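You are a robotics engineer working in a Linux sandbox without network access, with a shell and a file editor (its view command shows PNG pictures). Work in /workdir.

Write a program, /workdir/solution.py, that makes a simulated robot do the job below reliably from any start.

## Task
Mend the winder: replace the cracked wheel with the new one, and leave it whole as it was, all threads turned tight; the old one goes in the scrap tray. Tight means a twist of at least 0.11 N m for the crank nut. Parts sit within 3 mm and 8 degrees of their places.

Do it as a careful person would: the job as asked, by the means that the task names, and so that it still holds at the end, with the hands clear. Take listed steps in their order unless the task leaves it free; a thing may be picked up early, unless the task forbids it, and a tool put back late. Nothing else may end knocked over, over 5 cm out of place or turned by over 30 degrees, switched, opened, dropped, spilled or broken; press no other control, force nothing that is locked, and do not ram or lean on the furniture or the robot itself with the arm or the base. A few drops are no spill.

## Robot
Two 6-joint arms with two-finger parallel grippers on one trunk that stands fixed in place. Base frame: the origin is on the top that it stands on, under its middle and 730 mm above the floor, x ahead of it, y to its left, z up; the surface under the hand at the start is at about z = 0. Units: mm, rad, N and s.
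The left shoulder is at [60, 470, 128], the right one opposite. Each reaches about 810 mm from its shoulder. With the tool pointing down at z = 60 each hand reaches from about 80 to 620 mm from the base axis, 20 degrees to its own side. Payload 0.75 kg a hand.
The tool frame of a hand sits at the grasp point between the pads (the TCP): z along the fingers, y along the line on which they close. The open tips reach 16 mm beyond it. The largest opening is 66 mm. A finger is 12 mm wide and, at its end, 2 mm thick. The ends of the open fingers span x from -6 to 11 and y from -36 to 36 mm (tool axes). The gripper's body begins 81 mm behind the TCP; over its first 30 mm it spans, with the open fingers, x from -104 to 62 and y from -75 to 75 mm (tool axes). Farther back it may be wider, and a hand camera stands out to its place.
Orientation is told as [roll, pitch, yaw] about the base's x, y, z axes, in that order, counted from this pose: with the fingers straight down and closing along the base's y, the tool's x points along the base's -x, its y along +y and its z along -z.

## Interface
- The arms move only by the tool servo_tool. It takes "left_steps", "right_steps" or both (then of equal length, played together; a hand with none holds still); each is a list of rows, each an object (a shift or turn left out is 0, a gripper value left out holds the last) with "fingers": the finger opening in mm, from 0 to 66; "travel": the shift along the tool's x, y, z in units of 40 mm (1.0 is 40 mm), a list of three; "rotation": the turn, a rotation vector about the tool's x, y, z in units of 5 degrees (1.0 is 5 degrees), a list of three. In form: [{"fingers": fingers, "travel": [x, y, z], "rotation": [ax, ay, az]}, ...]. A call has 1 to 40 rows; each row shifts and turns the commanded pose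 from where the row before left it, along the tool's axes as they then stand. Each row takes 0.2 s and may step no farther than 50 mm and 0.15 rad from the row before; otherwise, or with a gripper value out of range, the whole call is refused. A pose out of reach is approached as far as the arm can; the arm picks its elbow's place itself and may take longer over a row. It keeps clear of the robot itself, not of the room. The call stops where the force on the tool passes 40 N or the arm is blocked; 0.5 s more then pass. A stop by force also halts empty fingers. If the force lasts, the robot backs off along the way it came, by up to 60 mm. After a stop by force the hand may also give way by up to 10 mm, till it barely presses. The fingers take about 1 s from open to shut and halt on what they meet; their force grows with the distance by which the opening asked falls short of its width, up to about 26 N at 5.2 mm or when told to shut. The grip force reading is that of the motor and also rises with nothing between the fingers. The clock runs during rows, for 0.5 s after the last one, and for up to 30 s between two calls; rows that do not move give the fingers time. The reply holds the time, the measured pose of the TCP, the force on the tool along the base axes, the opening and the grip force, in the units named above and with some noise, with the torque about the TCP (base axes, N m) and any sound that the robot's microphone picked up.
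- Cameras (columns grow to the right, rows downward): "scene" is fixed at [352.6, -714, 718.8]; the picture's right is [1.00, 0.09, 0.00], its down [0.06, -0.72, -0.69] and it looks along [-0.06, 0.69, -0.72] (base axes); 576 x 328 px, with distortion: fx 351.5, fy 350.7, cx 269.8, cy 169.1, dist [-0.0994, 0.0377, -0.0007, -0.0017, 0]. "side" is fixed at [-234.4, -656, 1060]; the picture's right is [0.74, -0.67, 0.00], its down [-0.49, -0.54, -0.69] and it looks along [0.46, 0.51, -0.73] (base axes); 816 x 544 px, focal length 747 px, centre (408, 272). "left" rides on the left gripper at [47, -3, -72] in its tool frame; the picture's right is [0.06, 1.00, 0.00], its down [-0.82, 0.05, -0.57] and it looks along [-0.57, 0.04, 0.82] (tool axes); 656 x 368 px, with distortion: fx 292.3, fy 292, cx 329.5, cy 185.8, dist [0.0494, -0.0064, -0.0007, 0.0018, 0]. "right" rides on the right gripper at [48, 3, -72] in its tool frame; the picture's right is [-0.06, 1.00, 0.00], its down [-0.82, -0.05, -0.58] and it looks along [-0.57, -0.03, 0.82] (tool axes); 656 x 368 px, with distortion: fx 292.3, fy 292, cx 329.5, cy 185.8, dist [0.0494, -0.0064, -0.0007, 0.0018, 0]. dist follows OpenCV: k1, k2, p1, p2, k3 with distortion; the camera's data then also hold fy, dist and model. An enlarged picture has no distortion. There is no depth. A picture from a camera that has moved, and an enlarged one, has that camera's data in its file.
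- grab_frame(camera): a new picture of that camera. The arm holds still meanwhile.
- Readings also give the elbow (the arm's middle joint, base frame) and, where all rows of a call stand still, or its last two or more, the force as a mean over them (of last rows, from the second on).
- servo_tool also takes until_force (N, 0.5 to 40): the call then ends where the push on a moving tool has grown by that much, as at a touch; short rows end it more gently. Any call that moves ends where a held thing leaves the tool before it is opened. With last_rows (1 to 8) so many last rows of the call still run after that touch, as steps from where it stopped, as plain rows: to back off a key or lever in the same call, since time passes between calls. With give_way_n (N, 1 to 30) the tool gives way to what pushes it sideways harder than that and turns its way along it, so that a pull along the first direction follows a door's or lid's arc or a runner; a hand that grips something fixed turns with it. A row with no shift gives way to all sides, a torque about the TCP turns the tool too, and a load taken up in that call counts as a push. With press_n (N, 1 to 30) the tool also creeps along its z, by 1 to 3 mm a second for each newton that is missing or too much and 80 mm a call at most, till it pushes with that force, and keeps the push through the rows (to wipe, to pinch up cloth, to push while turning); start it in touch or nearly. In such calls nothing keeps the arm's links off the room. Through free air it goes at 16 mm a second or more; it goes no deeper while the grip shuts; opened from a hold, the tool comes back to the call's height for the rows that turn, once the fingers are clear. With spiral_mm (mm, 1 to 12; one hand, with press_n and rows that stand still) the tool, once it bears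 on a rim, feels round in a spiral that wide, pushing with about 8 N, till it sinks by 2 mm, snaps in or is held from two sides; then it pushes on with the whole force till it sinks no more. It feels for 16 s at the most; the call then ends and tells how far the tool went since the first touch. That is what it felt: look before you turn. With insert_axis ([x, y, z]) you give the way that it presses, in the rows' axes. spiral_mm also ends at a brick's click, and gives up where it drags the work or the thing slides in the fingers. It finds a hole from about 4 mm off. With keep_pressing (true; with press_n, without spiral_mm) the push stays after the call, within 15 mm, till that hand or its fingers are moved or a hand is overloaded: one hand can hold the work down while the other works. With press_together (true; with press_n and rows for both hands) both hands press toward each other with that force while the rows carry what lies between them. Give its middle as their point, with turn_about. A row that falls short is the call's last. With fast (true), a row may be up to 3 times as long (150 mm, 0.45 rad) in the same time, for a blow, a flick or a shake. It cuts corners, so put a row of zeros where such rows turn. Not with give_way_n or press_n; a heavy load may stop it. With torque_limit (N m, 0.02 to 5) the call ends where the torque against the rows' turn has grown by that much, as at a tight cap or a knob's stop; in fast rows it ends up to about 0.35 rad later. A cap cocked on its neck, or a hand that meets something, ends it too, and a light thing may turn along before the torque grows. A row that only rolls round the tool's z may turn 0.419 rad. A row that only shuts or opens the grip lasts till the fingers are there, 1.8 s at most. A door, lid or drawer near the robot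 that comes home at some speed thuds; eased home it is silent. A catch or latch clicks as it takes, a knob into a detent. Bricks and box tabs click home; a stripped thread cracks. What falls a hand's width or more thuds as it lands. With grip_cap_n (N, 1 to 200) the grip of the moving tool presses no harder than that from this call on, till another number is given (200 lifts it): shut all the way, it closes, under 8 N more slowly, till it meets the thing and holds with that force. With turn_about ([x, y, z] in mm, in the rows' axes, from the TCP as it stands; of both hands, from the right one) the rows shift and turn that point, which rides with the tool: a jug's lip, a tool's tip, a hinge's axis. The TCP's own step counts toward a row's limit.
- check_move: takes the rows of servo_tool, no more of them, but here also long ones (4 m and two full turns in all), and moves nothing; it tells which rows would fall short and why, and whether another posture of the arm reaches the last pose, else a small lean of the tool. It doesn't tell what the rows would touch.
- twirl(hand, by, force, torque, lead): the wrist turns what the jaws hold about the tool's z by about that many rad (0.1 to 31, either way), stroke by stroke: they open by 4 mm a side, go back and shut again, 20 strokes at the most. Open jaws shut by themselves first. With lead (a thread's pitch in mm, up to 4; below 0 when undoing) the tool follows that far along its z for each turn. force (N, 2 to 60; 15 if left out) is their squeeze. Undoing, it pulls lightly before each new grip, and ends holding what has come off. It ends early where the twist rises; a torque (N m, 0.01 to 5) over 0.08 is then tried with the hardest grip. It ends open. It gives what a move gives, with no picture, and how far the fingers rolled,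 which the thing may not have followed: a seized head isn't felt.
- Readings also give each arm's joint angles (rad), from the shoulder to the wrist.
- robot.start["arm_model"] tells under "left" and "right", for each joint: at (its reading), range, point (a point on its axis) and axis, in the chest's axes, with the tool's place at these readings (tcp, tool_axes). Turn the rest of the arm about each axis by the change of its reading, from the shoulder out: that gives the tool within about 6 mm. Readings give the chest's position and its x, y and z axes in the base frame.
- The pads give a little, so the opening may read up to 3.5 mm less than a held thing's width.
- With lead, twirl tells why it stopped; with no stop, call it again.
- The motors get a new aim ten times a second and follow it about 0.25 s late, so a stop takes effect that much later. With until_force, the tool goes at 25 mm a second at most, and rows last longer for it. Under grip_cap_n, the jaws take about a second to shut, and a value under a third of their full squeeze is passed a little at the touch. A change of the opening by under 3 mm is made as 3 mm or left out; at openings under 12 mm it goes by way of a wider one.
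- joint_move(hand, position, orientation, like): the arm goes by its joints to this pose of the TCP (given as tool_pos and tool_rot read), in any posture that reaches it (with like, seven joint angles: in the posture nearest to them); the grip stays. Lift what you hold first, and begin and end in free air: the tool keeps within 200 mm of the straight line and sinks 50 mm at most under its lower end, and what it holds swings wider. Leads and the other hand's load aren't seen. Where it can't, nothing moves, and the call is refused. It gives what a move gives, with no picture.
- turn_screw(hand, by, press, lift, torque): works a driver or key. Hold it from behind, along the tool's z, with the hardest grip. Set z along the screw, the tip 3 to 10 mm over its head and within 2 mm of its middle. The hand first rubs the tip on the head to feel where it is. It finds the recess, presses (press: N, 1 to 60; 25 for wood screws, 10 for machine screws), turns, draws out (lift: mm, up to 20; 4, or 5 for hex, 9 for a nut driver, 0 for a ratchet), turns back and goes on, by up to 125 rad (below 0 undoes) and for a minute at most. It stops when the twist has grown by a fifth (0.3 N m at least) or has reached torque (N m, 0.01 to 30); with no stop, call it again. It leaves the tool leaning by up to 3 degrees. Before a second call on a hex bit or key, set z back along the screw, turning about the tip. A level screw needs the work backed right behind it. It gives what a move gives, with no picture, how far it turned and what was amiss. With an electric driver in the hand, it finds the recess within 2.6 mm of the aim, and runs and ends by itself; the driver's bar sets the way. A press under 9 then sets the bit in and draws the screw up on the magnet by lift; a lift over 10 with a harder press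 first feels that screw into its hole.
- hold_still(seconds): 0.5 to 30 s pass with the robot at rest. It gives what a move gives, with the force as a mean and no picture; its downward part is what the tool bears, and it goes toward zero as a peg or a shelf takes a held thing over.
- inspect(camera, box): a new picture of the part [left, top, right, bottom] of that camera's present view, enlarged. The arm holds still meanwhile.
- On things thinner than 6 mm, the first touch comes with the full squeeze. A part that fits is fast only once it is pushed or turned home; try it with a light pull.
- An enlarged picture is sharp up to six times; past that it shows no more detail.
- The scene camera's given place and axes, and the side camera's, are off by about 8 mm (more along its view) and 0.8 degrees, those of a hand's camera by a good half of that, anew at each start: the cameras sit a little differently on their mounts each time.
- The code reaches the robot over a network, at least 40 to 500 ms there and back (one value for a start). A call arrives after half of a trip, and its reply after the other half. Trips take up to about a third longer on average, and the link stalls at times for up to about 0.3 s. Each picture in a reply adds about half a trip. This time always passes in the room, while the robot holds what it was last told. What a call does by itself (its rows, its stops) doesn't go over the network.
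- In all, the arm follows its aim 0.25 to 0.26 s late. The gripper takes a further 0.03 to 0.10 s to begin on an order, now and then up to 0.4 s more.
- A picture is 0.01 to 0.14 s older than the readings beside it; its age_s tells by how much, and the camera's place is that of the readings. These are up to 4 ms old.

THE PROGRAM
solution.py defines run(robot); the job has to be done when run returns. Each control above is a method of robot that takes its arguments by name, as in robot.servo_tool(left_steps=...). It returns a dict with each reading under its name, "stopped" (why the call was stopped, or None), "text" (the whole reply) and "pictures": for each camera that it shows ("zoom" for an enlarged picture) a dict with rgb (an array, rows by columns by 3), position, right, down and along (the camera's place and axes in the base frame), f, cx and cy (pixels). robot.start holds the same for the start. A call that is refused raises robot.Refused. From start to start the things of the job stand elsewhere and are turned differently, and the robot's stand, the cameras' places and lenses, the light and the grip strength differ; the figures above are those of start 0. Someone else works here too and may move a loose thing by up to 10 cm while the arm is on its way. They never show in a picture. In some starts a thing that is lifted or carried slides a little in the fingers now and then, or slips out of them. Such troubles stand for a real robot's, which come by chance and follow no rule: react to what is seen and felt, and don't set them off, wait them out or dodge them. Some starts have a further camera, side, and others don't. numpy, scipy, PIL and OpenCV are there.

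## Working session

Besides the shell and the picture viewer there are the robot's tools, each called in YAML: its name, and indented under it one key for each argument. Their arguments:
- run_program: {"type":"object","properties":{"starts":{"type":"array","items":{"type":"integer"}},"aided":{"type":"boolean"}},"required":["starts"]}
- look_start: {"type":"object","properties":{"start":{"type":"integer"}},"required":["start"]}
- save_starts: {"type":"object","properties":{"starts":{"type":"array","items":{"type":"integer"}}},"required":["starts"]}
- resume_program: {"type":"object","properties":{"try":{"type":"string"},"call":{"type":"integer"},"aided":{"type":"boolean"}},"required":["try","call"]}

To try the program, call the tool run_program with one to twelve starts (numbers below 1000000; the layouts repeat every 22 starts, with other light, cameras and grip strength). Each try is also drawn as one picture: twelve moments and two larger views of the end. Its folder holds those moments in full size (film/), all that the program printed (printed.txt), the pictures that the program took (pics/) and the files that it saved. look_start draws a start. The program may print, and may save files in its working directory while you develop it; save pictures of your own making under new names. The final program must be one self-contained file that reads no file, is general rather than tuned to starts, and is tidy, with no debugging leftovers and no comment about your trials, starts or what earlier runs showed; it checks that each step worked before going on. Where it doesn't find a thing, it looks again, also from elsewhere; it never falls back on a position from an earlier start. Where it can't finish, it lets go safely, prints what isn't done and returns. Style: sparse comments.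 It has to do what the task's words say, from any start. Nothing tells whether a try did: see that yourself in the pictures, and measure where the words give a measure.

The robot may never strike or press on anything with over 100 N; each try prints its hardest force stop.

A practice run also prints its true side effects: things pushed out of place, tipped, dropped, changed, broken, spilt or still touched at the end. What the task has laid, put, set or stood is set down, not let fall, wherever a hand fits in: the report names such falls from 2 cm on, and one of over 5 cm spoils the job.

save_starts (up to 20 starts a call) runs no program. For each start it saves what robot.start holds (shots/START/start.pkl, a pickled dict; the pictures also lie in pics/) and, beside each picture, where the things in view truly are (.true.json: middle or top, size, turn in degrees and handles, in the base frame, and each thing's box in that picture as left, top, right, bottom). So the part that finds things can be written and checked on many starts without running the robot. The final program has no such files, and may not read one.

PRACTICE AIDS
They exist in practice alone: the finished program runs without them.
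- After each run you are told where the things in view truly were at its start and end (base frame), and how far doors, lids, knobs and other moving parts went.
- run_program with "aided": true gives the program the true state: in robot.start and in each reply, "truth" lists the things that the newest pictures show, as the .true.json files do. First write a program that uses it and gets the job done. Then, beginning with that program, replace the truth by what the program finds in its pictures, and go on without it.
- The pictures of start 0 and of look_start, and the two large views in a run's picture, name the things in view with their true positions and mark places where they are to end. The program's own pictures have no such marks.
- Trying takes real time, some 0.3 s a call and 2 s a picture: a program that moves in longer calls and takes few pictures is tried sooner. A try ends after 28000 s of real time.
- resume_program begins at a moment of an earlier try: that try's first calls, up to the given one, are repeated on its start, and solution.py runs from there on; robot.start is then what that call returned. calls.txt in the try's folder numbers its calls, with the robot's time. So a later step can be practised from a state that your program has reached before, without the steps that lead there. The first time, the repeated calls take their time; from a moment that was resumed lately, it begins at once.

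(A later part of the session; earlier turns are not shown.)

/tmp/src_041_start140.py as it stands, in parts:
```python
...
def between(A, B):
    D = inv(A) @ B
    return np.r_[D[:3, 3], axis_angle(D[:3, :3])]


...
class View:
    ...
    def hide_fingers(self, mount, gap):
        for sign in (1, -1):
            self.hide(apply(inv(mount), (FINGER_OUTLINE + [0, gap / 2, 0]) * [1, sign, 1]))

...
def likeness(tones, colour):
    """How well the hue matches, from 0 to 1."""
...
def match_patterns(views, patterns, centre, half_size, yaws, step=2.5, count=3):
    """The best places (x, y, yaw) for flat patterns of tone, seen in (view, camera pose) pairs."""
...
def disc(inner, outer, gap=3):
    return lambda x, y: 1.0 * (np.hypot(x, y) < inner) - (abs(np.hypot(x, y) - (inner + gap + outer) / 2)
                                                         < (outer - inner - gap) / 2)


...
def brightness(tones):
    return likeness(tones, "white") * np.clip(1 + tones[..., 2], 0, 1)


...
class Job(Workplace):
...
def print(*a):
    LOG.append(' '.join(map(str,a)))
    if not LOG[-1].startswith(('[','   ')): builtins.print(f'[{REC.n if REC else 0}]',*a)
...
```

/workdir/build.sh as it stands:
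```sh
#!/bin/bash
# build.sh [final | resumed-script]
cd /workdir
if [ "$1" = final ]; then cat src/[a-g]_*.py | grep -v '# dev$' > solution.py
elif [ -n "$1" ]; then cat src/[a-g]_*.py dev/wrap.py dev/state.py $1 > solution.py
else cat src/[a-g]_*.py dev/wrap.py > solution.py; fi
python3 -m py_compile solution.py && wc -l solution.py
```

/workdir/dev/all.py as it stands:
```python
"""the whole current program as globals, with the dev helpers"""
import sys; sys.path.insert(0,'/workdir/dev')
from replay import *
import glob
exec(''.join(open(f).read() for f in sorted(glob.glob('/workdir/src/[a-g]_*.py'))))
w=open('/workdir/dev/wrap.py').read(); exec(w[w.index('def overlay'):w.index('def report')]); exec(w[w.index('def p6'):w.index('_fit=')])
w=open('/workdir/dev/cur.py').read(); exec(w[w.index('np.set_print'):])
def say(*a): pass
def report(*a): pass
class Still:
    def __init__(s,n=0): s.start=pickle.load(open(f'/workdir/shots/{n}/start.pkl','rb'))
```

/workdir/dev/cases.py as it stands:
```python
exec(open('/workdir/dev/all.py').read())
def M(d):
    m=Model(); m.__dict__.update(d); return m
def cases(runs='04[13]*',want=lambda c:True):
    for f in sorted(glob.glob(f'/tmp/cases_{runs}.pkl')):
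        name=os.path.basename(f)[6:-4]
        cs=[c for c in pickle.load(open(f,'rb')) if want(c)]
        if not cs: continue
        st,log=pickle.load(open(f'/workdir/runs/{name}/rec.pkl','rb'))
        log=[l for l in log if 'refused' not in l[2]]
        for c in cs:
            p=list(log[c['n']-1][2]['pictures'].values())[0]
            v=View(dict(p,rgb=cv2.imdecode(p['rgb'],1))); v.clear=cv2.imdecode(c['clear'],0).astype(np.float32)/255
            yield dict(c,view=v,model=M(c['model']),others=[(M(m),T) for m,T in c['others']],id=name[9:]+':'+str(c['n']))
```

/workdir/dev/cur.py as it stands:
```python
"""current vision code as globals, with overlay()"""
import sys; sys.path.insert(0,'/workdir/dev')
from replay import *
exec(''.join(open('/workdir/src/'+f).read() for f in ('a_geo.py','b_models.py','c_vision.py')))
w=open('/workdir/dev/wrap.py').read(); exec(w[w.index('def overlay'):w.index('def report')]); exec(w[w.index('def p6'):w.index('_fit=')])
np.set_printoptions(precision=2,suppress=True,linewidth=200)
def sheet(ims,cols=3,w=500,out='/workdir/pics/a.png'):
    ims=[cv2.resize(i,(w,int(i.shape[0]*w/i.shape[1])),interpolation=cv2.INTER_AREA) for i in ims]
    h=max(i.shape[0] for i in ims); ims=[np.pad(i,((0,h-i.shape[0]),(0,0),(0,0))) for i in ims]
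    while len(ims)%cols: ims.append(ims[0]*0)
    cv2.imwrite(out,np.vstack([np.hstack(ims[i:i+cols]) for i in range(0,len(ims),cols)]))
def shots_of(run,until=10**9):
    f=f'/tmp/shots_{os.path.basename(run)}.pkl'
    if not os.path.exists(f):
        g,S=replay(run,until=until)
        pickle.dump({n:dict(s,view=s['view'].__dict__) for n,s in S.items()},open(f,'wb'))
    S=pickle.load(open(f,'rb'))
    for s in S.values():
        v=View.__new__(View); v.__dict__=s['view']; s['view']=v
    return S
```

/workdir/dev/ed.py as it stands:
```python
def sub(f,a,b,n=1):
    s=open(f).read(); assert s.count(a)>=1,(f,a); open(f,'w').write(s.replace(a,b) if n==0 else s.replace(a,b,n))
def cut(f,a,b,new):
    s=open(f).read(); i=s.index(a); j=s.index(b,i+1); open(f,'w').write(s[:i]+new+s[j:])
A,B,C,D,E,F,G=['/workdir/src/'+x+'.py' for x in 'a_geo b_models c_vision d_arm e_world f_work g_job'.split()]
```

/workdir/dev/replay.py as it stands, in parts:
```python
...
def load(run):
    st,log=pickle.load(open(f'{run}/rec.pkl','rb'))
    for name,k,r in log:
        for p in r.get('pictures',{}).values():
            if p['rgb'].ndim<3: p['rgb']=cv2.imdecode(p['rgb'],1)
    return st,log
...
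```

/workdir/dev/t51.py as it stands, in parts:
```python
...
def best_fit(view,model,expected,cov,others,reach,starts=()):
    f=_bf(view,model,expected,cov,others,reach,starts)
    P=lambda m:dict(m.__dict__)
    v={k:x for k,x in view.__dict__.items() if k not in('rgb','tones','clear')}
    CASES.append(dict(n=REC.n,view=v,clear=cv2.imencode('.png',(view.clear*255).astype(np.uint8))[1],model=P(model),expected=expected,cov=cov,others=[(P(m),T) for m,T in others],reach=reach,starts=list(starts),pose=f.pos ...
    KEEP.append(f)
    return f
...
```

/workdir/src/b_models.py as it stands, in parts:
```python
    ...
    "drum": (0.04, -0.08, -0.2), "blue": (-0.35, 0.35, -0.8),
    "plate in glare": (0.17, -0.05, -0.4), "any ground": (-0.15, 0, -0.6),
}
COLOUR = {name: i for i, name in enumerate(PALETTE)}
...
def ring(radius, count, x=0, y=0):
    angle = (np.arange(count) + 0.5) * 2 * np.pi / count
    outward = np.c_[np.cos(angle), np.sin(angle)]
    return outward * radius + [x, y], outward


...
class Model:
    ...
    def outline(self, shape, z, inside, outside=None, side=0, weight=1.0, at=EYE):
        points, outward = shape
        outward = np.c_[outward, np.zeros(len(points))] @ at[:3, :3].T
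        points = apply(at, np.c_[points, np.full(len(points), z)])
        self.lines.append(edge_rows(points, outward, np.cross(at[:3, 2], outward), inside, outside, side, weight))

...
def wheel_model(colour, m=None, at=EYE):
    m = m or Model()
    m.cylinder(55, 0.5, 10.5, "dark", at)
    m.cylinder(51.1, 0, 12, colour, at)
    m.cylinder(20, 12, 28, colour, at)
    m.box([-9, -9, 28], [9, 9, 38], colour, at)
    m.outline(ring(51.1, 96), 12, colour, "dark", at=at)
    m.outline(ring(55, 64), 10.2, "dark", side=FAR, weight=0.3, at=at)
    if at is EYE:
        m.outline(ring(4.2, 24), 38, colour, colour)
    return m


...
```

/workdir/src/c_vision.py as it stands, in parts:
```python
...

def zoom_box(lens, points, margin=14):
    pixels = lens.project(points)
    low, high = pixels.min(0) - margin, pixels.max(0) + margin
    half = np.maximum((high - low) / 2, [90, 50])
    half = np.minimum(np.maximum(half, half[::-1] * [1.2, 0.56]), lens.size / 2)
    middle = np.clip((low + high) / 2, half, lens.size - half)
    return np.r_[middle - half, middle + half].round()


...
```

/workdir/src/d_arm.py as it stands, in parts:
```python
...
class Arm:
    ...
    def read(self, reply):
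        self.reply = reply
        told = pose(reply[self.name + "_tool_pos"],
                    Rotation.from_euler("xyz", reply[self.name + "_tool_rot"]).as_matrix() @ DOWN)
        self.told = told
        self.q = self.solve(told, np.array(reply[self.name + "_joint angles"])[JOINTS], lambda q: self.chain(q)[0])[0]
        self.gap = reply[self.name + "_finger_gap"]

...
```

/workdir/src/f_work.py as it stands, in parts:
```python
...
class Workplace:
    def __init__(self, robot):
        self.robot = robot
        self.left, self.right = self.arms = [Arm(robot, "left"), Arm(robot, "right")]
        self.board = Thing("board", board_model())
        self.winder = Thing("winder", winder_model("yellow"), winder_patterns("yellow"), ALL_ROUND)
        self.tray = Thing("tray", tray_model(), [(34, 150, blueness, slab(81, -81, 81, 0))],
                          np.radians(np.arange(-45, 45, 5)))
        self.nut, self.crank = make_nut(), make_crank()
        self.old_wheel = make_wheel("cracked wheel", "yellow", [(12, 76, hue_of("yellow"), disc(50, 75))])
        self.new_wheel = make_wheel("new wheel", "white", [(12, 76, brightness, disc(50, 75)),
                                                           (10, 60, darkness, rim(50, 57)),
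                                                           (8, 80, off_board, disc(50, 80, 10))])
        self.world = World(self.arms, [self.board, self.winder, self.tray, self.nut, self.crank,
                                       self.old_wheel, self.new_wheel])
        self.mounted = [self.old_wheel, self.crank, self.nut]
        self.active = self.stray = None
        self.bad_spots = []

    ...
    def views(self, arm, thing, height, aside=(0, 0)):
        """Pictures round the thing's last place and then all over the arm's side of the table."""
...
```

View /workdir/pics/a.png

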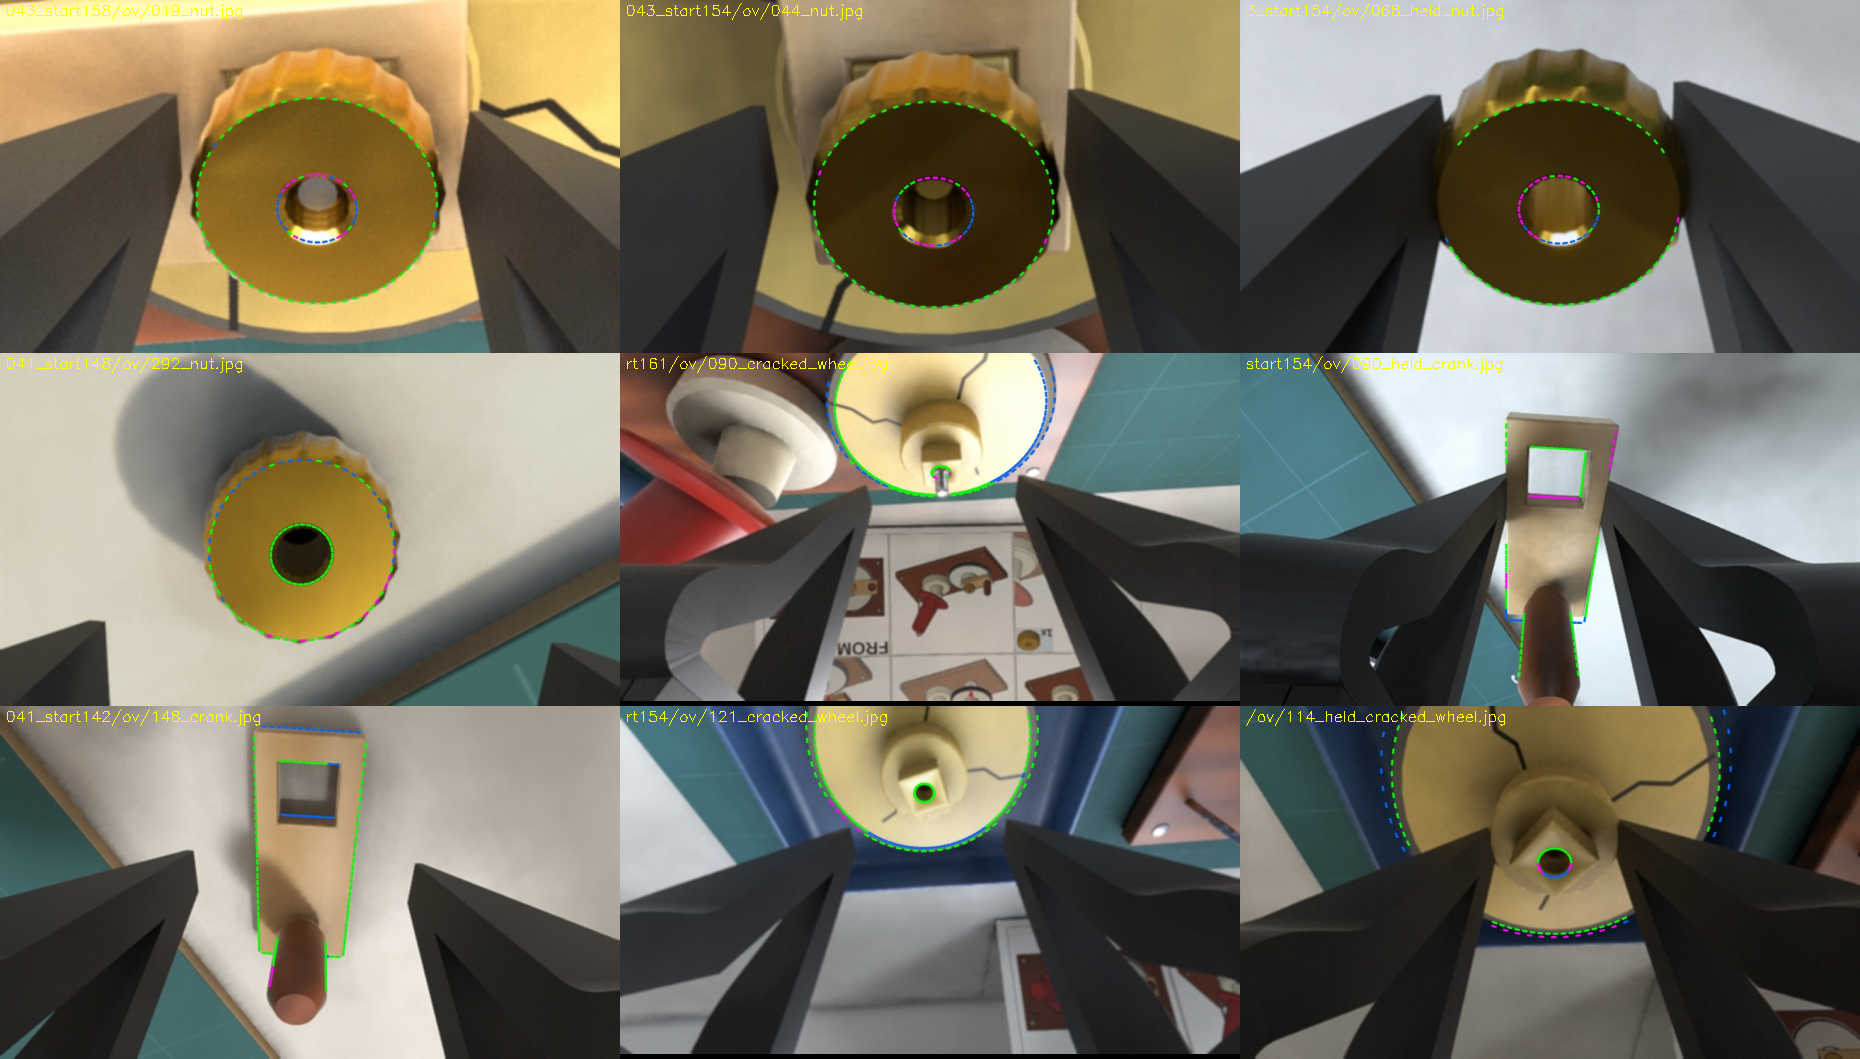

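```bash
cd /workdir; cat > /tmp/e.py <<'EOF'
exec(open('/workdir/dev/ed.py').read())
sub(B,'m.outline(ring(51.1, 96), 12, colour, "dark", at=at)','m.outline(ring(51.1, 96), 12, "any pale", "dark", at=at)')
sub(B,'"any ground": (-0.15, 0, -0.6),','"any ground": (-0.15, 0, -0.6), "any pale": (0.04, -0.13, -0.2),')
sub(F,'''[(12, 76, brightness, disc(50, 75)),
''','''[(12, 76, whiteness, disc(50, 75)),
''')
sub(C,'''def zoom_box(''','''def whiteness(tones):
    return brightness(tones) - 2 * likeness(tones, "yellow")


def zoom_box(''')
EOF
python3 /tmp/e.py
cat > dev/t55.py <<'EOF'
exec(open('/workdir/dev/cases.py').read())
import collections
out=collections.defaultdict(list)
for c in cases(sys.argv[1],want=lambda c:'wheel' in c['tag'] or c['tag']=='winder' and c['n']%2):
    m=c['model']; m.lines=[l.copy() for l in m.lines]
    for l in m.lines:
        if len(l)==96: l[:,9]=COLOUR['any pale']
    f=best_fit(c['view'],m,c['expected'],c['cov'],c['others'],c['reach'],c['starts'])
    d=np.linalg.norm(between(c['pose'],f.pose)[:3])
    out[c['tag']].append(f.share-c['share'])
    if abs(f.share-c['share'])>0.06 or d>0.6 and f.share>0.5: print(c['id'],c['tag'],c['count'],round(c['share'],2),'->',f.count,round(f.share,2),round(d,1))
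print({k:np.mean(v).round(3) for k,v in out.items()})
EOF
cat > dev/t56.py <<'EOF'
"""start survey on all saved starts"""
exec(open('/workdir/dev/all.py').read())
import json
for d in sorted(glob.glob('/workdir/shots/*'),key=lambda s:int(s.split('/')[-1])):
    n=int(d.split('/')[-1]); job=Job(Still(n)); T={}
    for f in glob.glob(d+'/pics/*.true.json'):
        for t in json.load(open(f))['things']:
            if 'centre' in t: T[t['name']]=t
    scene=View(job.robot.start['pictures']['scene']); views=[(scene,scene.told)]
    for arm in job.arms: arm.lens.hide_fingers(arm.mount,arm.gap); views.append((arm.lens,arm.lens.told))
    P=match_patterns(views,job.new_wheel.patterns,(340,50),450,job.new_wheel.yaws,5,3)
    e=np.hypot(*(np.array(P)[:,1:3]-T['new wheel']['centre'][:2]).T)
    print(n,np.array(P)[:,0].round(2),e.round(), '<<<<' if e[0]>40 else '')
EOF
export OMP_NUM_THREADS=1 OPENBLAS_NUM_THREADS=1; (python3 dev/t55.py '041*' > /tmp/o1 & python3 dev/t55.py '043*'; wait; cat /tmp/o1); python3 dev/t56.py | paste - - 
```

```text
152:120 held cracked wheel 82 0.91 -> 91 1.0 0.0
153:146 cracked wheel 98 0.85 -> 111 0.98 0.1
155:127 cracked wheel 105 0.94 -> 116 0.89 1.4
156:119 cracked wheel 102 0.79 -> 118 0.96 0.0
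158:148 cracked wheel 88 0.86 -> 115 0.97 1.6
161:90 cracked wheel 73 0.64 -> 97 0.87 0.7
{'winder': np.float64(0.0), 'cracked wheel': np.float64(0.018), 'held cracked wheel': np.float64(0.01), 'new wheel': np.float64(0.0), 'held new wheel': np.float64(-0.0)}
144:149 cracked wheel 102 0.84 -> 116 0.99 0.1
145:129 cracked wheel 107 0.86 -> 120 1.0 0.0
147:133 cracked wheel 89 0.82 -> 119 0.95 1.2
148:113 cracked wheel 29 0.28 -> 34 0.34 2.4
148:117 cracked wheel 32 0.31 -> 39 0.41 1.5
148:119 cracked wheel 57 0.71 -> 56 0.7 1.0
148:130 cracked wheel 21 0.23 -> 25 0.29 6.1
148:134 cracked wheel 4 0.03 -> 9 0.1 5.8
148:134 cracked wheel 7 0.3 -> 7 0.37 1.4
148:153 cracked wheel 19 0.2 -> 24 0.27 1.3
148:157 cracked wheel 120 0.79 -> 91 0.65 1.5
149:132 cracked wheel 99 0.92 -> 119 1.0 0.5
{'winder': np.float64(0.0), 'cracked wheel': np.float64(0.015), 'held cracked wheel': np.float64(0.002), 'new wheel': np.float64(-0.0), 'held new wheel': np.float64(0.0)}
0 [3.93 1.61 1.53] [ 21. 449. 342.] 	1 [3.76 1.77 1.53] [  1. 381. 211.] 
2 [4.24 1.46 1.33] [ 10.  46. 678.] 	3 [2.75 1.63 1.54] [ 17. 188. 703.] 
4 [2.36 1.28 1.2 ] [ 23.  47. 215.] 	5 [4.07 1.53 1.47] [ 10. 289. 266.] 
6 [4.01 1.55 1.5 ] [  9. 208. 229.] 	7 [2.32 1.81 1.46] [  3. 307. 326.] 
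8 [3.33 1.43 1.42] [ 26. 436. 289.] 	9 [2.76 2.15 1.22] [ 37.  10. 142.] 
10 [2.81 1.46 1.32] [ 11. 205. 329.] 	11 [3.25 1.38 1.28] [ 33. 490. 492.] 
12 [3.98 1.52 1.29] [ 24. 124.  39.] 	13 [2.86 1.23 0.99] [ 16. 685. 692.] 
14 [4.69 1.98 1.39] [  8. 315. 669.] 	15 [2.67 1.92 1.37] [ 14.  33. 305.] 
16 [3.33 1.63 1.41] [ 10.  37. 130.] 	17 [2.29 1.37 1.27] [ 14. 221. 339.] 
18 [3.84 1.74 1.66] [ 16. 395. 385.] 	19 [2.93 1.41 1.35] [ 15. 251. 179.] 
20 [4.08 1.65 1.58] [ 11. 139. 346.] 	21 [4.43 1.53 1.37] [  5. 190. 193.] 
22 [4.59 1.33 1.2 ] [  9. 159. 353.] 	23 [2.64 1.54 1.53] [ 13. 223. 347.] 
24 [3.88 1.45 1.42] [ 24. 312. 687.] 	25 [3.26 1.68 1.28] [  2. 288. 355.] 
26 [3.41 1.82 1.44] [ 19. 198. 696.] 	27 [4.24 1.57 1.49] [ 14. 183. 200.] 
28 [3.64 2.02 1.4 ] [ 11. 292. 288.] 	29 [2.4  1.78 1.45] [ 19. 239. 315.] 
30 [2.77 1.99 1.73] [ 27.  31. 338.] 	31 [3.23 1.69 1.42] [ 17. 180. 676.] 
32 [4.07 1.82 1.64] [  2. 185. 216.] 	33 [2.96 2.1  1.43] [ 37.  51. 393.] 
34 [4.26 1.82 1.42] [ 29. 164.  19.] 	35 [2.2  1.18 1.15] [ 29.  24. 202.] 
36 [2.69 1.44 1.37] [ 24. 669. 659.] 	37 [2.43 1.04 1.03] [ 12. 390. 456.] 
38 [2.47 1.34 1.32] [ 23. 134. 198.] 	39 [2.24 1.77 1.41] [ 17. 247.  29.] 
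44 [4.48 1.46 1.41] [ 10. 159. 596.] 	49 [1.81 1.73 1.64] [ 19. 330. 293.] 
50 [1.99 1.76 1.35] [ 26. 354. 447.] 	51 [2.38 1.43 1.26] [ 20. 206. 316.] 
52 [4.16 2.18 1.53] [ 21.  40. 209.] 	53 [4.62 1.39 1.26] [  9. 389. 351.] 
54 [3.96 1.8  1.64] [ 12. 326. 341.] 	55 [2.24 2.15 1.44] [ 21.  33. 361.] 
56 [4.27 1.38 1.27] [ 23. 317. 448.] 	57 [2.92 1.4  1.28] [  7. 359. 348.] 
58 [2.39 1.41 1.17] [ 29. 664. 186.] 	59 [4.55 1.9  1.66] [ 12. 323. 313.] 
60 [2.97 1.95 1.34] [ 14. 301. 362.] 	61 [2.79 2.17 1.95] [ 12. 394. 349.] 
62 [3.52 1.75 1.53] [ 15. 158. 194.] 	63 [2.19 1.83 1.38] [ 19.  29. 350.] 
64 [3.77 1.68 1.37] [ 11. 120. 322.] 	65 [3.52 1.2  1.18] [ 17. 695. 182.] 
66 [4.19 1.47 1.4 ] [ 16. 315. 454.] 	67 [2.73 1.97 1.8 ] [ 29. 348. 392.] 
```

```bash
cd /workdir; ./build.sh; rm -rf src_v4; cp -r src src_v4
```

```text
2125 solution.py
```

run_program:
  starts: [154,164,165,166,167,168,169,170,171,172,173,174]

```text
start 154: the program ran to its end; ended at 592 s after 374 calls; force stops 0; side effects: none; picture: runs/044_start154/film.png
truly, at the start (base frame, mm): new wheel middle [375.0, 227.0, 27.0], turned 173.0 degrees; crank middle [372.0, 12.0, 84.0], turned 90.0 degrees; crank nut middle [372.0, -10.0, 76.0], turned -90.0 degrees; cracked wheel middle [372.0, -10.0, 49.0], turned -90.0 degrees; scrap tray top [372.0, -310.0, 12.0], turned -90.0 degrees; winder base middle [372.0, -60.0, 87.0], turned -90.0 degrees; parts board middle [372.0, -60.0, 4.0], turned -90.0 degrees; scrap tray middle [372.0, -310.0, 23.0], turned -90.0 degrees; winder leaflet middle [632.0, -41.0, 133.0], turned -89.0 degrees
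truly, at the end (base frame, mm): new wheel middle [370.0, -12.0, 49.0], turned -179.0 degrees; crank middle [370.0, 11.0, 84.0], turned 91.0 degrees; crank nut middle [370.0, -11.0, 76.0], turned 175.0 degrees; cracked wheel middle [377.0, -313.0, 31.0], turned -90.0 degrees; scrap tray top [372.0, -310.0, 12.0], turned -90.0 degrees; scrap tray middle [372.0, -310.0, 23.0], turned -90.0 degrees; winder base middle [370.0, -61.0, 87.0], turned -90.0 degrees; parts board middle [372.0, -60.0, 4.0], turned -90.0 degrees; thread reel middle [277.0, -640.0, 21.0], turned -90.0 degrees
[255] Could not start the nut on its thread at this go: the thread does not take.
[374] The winder is mended.

start 164: the program ran to its end; ended at 579 s after 311 calls; force stops 0; side effects: none; picture: runs/044_start164/film.png
truly, at the start (base frame, mm): new wheel middle [298.0, 229.0, 27.0], turned -103.0 degrees; crank middle [322.0, 62.0, 84.0], turned 90.0 degrees; crank nut middle [322.0, 40.0, 76.0], turned -90.0 degrees; cracked wheel middle [322.0, 40.0, 49.0], turned -90.0 degrees; scrap tray top [322.0, -260.0, 12.0], turned -90.0 degrees; winder base middle [322.0, -10.0, 87.0], turned -90.0 degrees; parts board middle [322.0, -10.0, 4.0], turned -90.0 degrees; scrap tray middle [322.0, -260.0, 23.0], turned -90.0 degrees; winder leaflet middle [571.0, 33.0, 133.0], turned -94.0 degrees
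truly, at the end (base frame, mm): new wheel middle [320.0, 41.0, 49.0], turned 0.0 degrees; crank middle [320.0, 64.0, 84.0], turned 90.0 degrees; crank nut middle [320.0, 41.0, 76.0], turned 158.0 degrees; cracked wheel middle [323.0, -259.0, 31.0], turned 74.0 degrees; scrap tray top [322.0, -260.0, 12.0], turned -90.0 degrees; scrap tray middle [322.0, -260.0, 23.0], turned -90.0 degrees; winder base middle [321.0, -9.0, 87.0], turned -90.0 degrees; parts board middle [322.0, -10.0, 4.0], turned -90.0 degrees
[81] Could not take the crank off at this go: the crank slipped out of the fingers.
[111] Could not get back the part that fell at this go: the left hand cannot reach [424. 442. 152.].
[311] The winder is mended.

start 165: the program ran to its end; ended at 563 s after 302 calls; force stops 0; side effects: none; picture: runs/044_start165/film.png
truly, at the start (base frame, mm): new wheel middle [328.0, 247.0, 27.0], turned 178.0 degrees; crank middle [322.0, 62.0, 84.0], turned 90.0 degrees; crank nut middle [322.0, 40.0, 76.0], turned -90.0 degrees; cracked wheel middle [322.0, 40.0, 49.0], turned -90.0 degrees; scrap tray top [322.0, -260.0, 12.0], turned -90.0 degrees; winder base middle [322.0, -10.0, 87.0], turned -90.0 degrees; scrap tray middle [322.0, -260.0, 23.0], turned -90.0 degrees; parts board middle [322.0, -10.0, 4.0], turned -90.0 degrees; winder leaflet middle [576.0, -42.0, 133.0], turned -86.0 degrees
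truly, at the end (base frame, mm): new wheel middle [322.0, 39.0, 49.0], turned -180.0 degrees; crank middle [321.0, 62.0, 84.0], turned 90.0 degrees; crank nut middle [322.0, 40.0, 76.0], turned -170.0 degrees; cracked wheel middle [324.0, -259.0, 31.0], turned -86.0 degrees; scrap tray top [322.0, -260.0, 12.0], turned -90.0 degrees; scrap tray middle [322.0, -260.0, 23.0], turned -90.0 degrees; winder base middle [322.0, -10.0, 87.0], turned -90.0 degrees; parts board middle [322.0, -10.0, 4.0], turned -90.0 degrees
[302] The winder is mended.

start 166: the program ran to its end; ended at 491 s after 295 calls; force stops 0; side effects: none; picture: runs/044_start166/film.png
truly, at the start (base frame, mm): new wheel middle [376.0, 267.0, 27.0], turned 132.0 degrees; crank middle [372.0, 112.0, 84.0], turned 90.0 degrees; crank nut middle [372.0, 90.0, 76.0], turned -90.0 degrees; cracked wheel middle [372.0, 90.0, 49.0], turned -90.0 degrees; scrap tray top [372.0, -210.0, 12.0], turned -90.0 degrees; winder base middle [372.0, 40.0, 87.0], turned -90.0 degrees; parts board middle [372.0, 40.0, 4.0], turned -90.0 degrees; scrap tray middle [372.0, -210.0, 23.0], turned -90.0 degrees; winder leaflet middle [618.0, 52.0, 133.0], turned -89.0 degrees
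truly, at the end (base frame, mm): new wheel middle [369.0, 92.0, 49.0], turned -180.0 degrees; crank middle [369.0, 115.0, 84.0], turned 90.0 degrees; crank nut middle [369.0, 93.0, 76.0], turned 150.0 degrees; cracked wheel middle [369.0, -209.0, 31.0], turned -134.0 degrees; scrap tray top [372.0, -210.0, 12.0], turned -90.0 degrees; scrap tray middle [372.0, -210.0, 23.0], turned -90.0 degrees; thread reel middle [277.0, -540.0, 21.0], turned -90.0 degrees; parts board middle [372.0, 40.0, 4.0], turned -90.0 degrees; winder base middle [369.0, 43.0, 87.0], turned -89.0 degrees
[295] The winder is mended.

start 167: the program ran to its end; ended at 497 s after 263 calls; force stops 0; side effects: none; picture: runs/044_start167/film.png
truly, at the start (base frame, mm): new wheel middle [423.0, 361.0, 27.0], turned 55.0 degrees; crank middle [372.0, 162.0, 84.0], turned 90.0 degrees; crank nut middle [372.0, 140.0, 76.0], turned -90.0 degrees; cracked wheel middle [372.0, 140.0, 49.0], turned -90.0 degrees; scrap tray top [372.0, -160.0, 12.0], turned -90.0 degrees; winder base middle [372.0, 90.0, 87.0], turned -90.0 degrees; parts board middle [372.0, 90.0, 4.0], turned -90.0 degrees; scrap tray middle [372.0, -160.0, 23.0], turned -90.0 degrees; winder leaflet middle [627.0, 80.0, 133.0], turned -91.0 degrees
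truly, at the end (base frame, mm): new wheel middle [371.0, 140.0, 49.0], turned 91.0 degrees; crank middle [371.0, 163.0, 84.0], turned 91.0 degrees; crank nut middle [371.0, 141.0, 76.0], turned -166.0 degrees; cracked wheel middle [371.0, -154.0, 31.0], turned -136.0 degrees; scrap tray top [372.0, -160.0, 12.0], turned -90.0 degrees; thread reel middle [277.0, -490.0, 21.0], turned -90.0 degrees; scrap tray middle [372.0, -160.0, 23.0], turned -90.0 degrees; parts board middle [372.0, 90.0, 4.0], turned -90.0 degrees; winder base middle [372.0, 91.0, 87.0], turned -90.0 degrees
[263] The winder is mended.

start 168: the program ran to its end; ended at 499 s after 294 calls; force stops 0; side effects: none; picture: runs/044_start168/film.png
truly, at the start (base frame, mm): new wheel middle [334.0, 318.0, 27.0], turned 135.0 degrees; crank middle [372.0, 162.0, 84.0], turned 90.0 degrees; crank nut middle [372.0, 140.0, 76.0], turned -90.0 degrees; cracked wheel middle [372.0, 140.0, 49.0], turned -90.0 degrees; scrap tray top [372.0, -160.0, 12.0], turned -90.0 degrees; winder base middle [372.0, 90.0, 87.0], turned -90.0 degrees; parts board middle [372.0, 90.0, 4.0], turned -90.0 degrees; scrap tray middle [372.0, -160.0, 23.0], turned -90.0 degrees; winder leaflet middle [604.0, 135.0, 133.0], turned -88.0 degrees
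truly, at the end (base frame, mm): new wheel middle [370.0, 141.0, 49.0], turned 179.0 degrees; crank middle [370.0, 164.0, 84.0], turned 89.0 degrees; crank nut middle [370.0, 141.0, 76.0], turned -155.0 degrees; cracked wheel middle [376.0, -158.0, 31.0], turned -133.0 degrees; scrap tray top [372.0, -160.0, 12.0], turned -90.0 degrees; thread reel middle [277.0, -490.0, 21.0], turned -90.0 degrees; scrap tray middle [372.0, -160.0, 23.0], turned -90.0 degrees; winder base middle [370.0, 91.0, 87.0], turned -90.0 degrees; parts board middle [372.0, 90.0, 4.0], turned -90.0 degrees
[294] The winder is mended.

start 169: the program ran to its end; ended at 481 s after 298 calls; force stops 0; side effects: none; picture: runs/044_start169/film.png
truly, at the start (base frame, mm): new wheel middle [348.0, 177.0, 27.0], turned 17.0 degrees; crank middle [372.0, 12.0, 84.0], turned 90.0 degrees; crank nut middle [372.0, -10.0, 76.0], turned -90.0 degrees; cracked wheel middle [372.0, -10.0, 49.0], turned -90.0 degrees; scrap tray top [372.0, -310.0, 12.0], turned -90.0 degrees; scrap tray middle [372.0, -310.0, 23.0], turned -90.0 degrees; winder base middle [372.0, -60.0, 87.0], turned -90.0 degrees; parts board middle [372.0, -60.0, 4.0], turned -90.0 degrees; winder leaflet middle [630.0, -53.0, 133.0], turned -88.0 degrees
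truly, at the end (base frame, mm): new wheel middle [371.0, -11.0, 49.0], turned 91.0 degrees; crank middle [370.0, 12.0, 84.0], turned 91.0 degrees; crank nut middle [371.0, -10.0, 76.0], turned 84.0 degrees; cracked wheel middle [379.0, -309.0, 31.0], turned -165.0 degrees; scrap tray top [372.0, -310.0, 12.0], turned -90.0 degrees; scrap tray middle [372.0, -310.0, 23.0], turned -90.0 degrees; winder base middle [371.0, -60.0, 87.0], turned -90.0 degrees; parts board middle [372.0, -60.0, 4.0], turned -90.0 degrees; thread reel middle [277.0, -640.0, 21.0], turned -90.0 degrees
[298] The winder is mended.

start 170: the program ran to its end; ended at 509 s after 307 calls; force stops 0; side effects: none; picture: runs/044_start170/film.png
truly, at the start (base frame, mm): new wheel middle [381.0, 214.0, 27.0], turned -112.0 degrees; crank middle [322.0, 62.0, 84.0], turned 90.0 degrees; crank nut middle [322.0, 40.0, 76.0], turned -90.0 degrees; cracked wheel middle [322.0, 40.0, 49.0], turned -90.0 degrees; scrap tray top [322.0, -260.0, 12.0], turned -90.0 degrees; winder base middle [322.0, -10.0, 87.0], turned -90.0 degrees; parts board middle [322.0, -10.0, 4.0], turned -90.0 degrees; scrap tray middle [322.0, -260.0, 23.0], turned -90.0 degrees; winder leaflet middle [586.0, -14.0, 133.0], turned -91.0 degrees
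truly, at the end (base frame, mm): new wheel middle [322.0, 40.0, 49.0], turned 0.0 degrees; crank middle [322.0, 62.0, 84.0], turned 90.0 degrees; crank nut middle [322.0, 40.0, 76.0], turned 167.0 degrees; cracked wheel middle [324.0, -259.0, 31.0], turned 76.0 degrees; scrap tray top [322.0, -260.0, 12.0], turned -90.0 degrees; scrap tray middle [322.0, -260.0, 23.0], turned -90.0 degrees; thread reel middle [227.0, -590.0, 21.0], turned -90.0 degrees; winder base middle [322.0, -10.0, 87.0], turned -90.0 degrees; parts board middle [322.0, -10.0, 4.0], turned -90.0 degrees
[307] The winder is mended.

start 171: the program ran to its end; ended at 499 s after 298 calls; force stops 0; side effects: none; picture: runs/044_start171/film.png
truly, at the start (base frame, mm): new wheel middle [408.0, 163.0, 27.0], turned -175.0 degrees; crank middle [322.0, 12.0, 84.0], turned 90.0 degrees; crank nut middle [322.0, -10.0, 76.0], turned -90.0 degrees; cracked wheel middle [322.0, -10.0, 49.0], turned -90.0 degrees; scrap tray top [322.0, -310.0, 12.0], turned -90.0 degrees; scrap tray middle [322.0, -310.0, 23.0], turned -90.0 degrees; winder base middle [322.0, -60.0, 87.0], turned -90.0 degrees; parts board middle [322.0, -60.0, 4.0], turned -90.0 degrees; winder leaflet middle [589.0, -60.0, 133.0], turned -90.0 degrees
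truly, at the end (base frame, mm): new wheel middle [315.0, -14.0, 49.0], turned -178.0 degrees; crank middle [315.0, 9.0, 84.0], turned 92.0 degrees; crank nut middle [316.0, -14.0, 76.0], turned 73.0 degrees; cracked wheel middle [326.0, -310.0, 31.0], turned -90.0 degrees; scrap tray top [322.0, -310.0, 12.0], turned -90.0 degrees; scrap tray middle [322.0, -310.0, 23.0], turned -90.0 degrees; winder base middle [317.0, -64.0, 87.0], turned -88.0 degrees; parts board middle [322.0, -60.0, 4.0], turned -90.0 degrees; thread reel middle [227.0, -640.0, 21.0], turned -90.0 degrees
[298] The winder is mended.

start 172: the program ran to its end; ended at 493 s after 300 calls; force stops 0; side effects: none; picture: runs/044_start172/film.png
truly, at the start (base frame, mm): new wheel middle [366.0, 304.0, 27.0], turned -146.0 degrees; crank middle [322.0, 62.0, 84.0], turned 90.0 degrees; crank nut middle [322.0, 40.0, 76.0], turned -90.0 degrees; cracked wheel middle [322.0, 40.0, 49.0], turned -90.0 degrees; scrap tray top [322.0, -260.0, 12.0], turned -90.0 degrees; winder base middle [322.0, -10.0, 87.0], turned -90.0 degrees; scrap tray middle [322.0, -260.0, 23.0], turned -90.0 degrees; parts board middle [322.0, -10.0, 4.0], turned -90.0 degrees; winder leaflet middle [565.0, -47.0, 133.0], turned -91.0 degrees
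truly, at the end (base frame, mm): new wheel middle [321.0, 40.0, 49.0], turned -91.0 degrees; crank middle [322.0, 63.0, 84.0], turned 89.0 degrees; crank nut middle [321.0, 40.0, 76.0], turned 166.0 degrees; cracked wheel middle [322.0, -257.0, 31.0], turned 75.0 degrees; scrap tray top [322.0, -260.0, 12.0], turned -90.0 degrees; scrap tray middle [322.0, -260.0, 23.0], turned -90.0 degrees; winder base middle [321.0, -10.0, 87.0], turned -90.0 degrees; parts board middle [322.0, -10.0, 4.0], turned -90.0 degrees
[300] The winder is mended.

start 173: the program ran to its end; ended at 501 s after 281 calls; force stops 0; side effects: none; picture: runs/044_start173/film.png
truly, at the start (base frame, mm): new wheel middle [443.0, 328.0, 27.0], turned 21.0 degrees; crank middle [372.0, 162.0, 84.0], turned 90.0 degrees; crank nut middle [372.0, 140.0, 76.0], turned -90.0 degrees; cracked wheel middle [372.0, 140.0, 49.0], turned -90.0 degrees; scrap tray top [372.0, -160.0, 12.0], turned -90.0 degrees; winder base middle [372.0, 90.0, 87.0], turned -90.0 degrees; parts board middle [372.0, 90.0, 4.0], turned -90.0 degrees; scrap tray middle [372.0, -160.0, 23.0], turned -90.0 degrees; winder leaflet middle [632.0, 131.0, 133.0], turned -92.0 degrees
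truly, at the end (base frame, mm): new wheel middle [371.0, 140.0, 49.0], turned 1.0 degrees; crank middle [370.0, 163.0, 84.0], turned 91.0 degrees; crank nut middle [371.0, 140.0, 76.0], turned -179.0 degrees; cracked wheel middle [377.0, -157.0, 31.0], turned -134.0 degrees; scrap tray top [372.0, -160.0, 12.0], turned -90.0 degrees; thread reel middle [277.0, -490.0, 21.0], turned -90.0 degrees; scrap tray middle [372.0, -160.0, 23.0], turned -90.0 degrees; parts board middle [372.0, 90.0, 4.0], turned -90.0 degrees; winder base middle [371.0, 90.0, 87.0], turned -90.0 degrees
[281] The winder is mended.

start 174: the program ran to its end; ended at 644 s after 353 calls; force stops 0; side effects: none; picture: runs/044_start174/film.png
truly, at the start (base frame, mm): new wheel middle [383.0, 332.0, 27.0], turned -24.0 degrees; crank middle [322.0, 112.0, 84.0], turned 90.0 degrees; crank nut middle [322.0, 90.0, 76.0], turned -90.0 degrees; cracked wheel middle [322.0, 90.0, 49.0], turned -90.0 degrees; scrap tray top [322.0, -210.0, 12.0], turned -90.0 degrees; winder base middle [322.0, 40.0, 87.0], turned -90.0 degrees; parts board middle [322.0, 40.0, 4.0], turned -90.0 degrees; scrap tray middle [322.0, -210.0, 23.0], turned -90.0 degrees; winder leaflet middle [565.0, 12.0, 133.0], turned -91.0 degrees
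truly, at the end (base frame, mm): new wheel middle [377.0, 67.0, 49.0], turned 72.0 degrees; crank middle [384.0, 89.0, 84.0], turned 72.0 degrees; crank nut middle [377.0, 67.0, 76.0], turned 154.0 degrees; cracked wheel middle [325.0, -204.0, 31.0], turned -59.0 degrees; scrap tray top [322.0, -210.0, 12.0], turned -90.0 degrees; scrap tray middle [322.0, -210.0, 23.0], turned -90.0 degrees; thread reel middle [227.0, -540.0, 21.0], turned -90.0 degrees; parts board middle [322.0, 40.0, 4.0], turned -90.0 degrees; winder base middle [362.0, 20.0, 87.0], turned -107.0 degrees
[211] Could not fit the crank at this go: the winder is not where it stood.
[353] The winder is mended.
```

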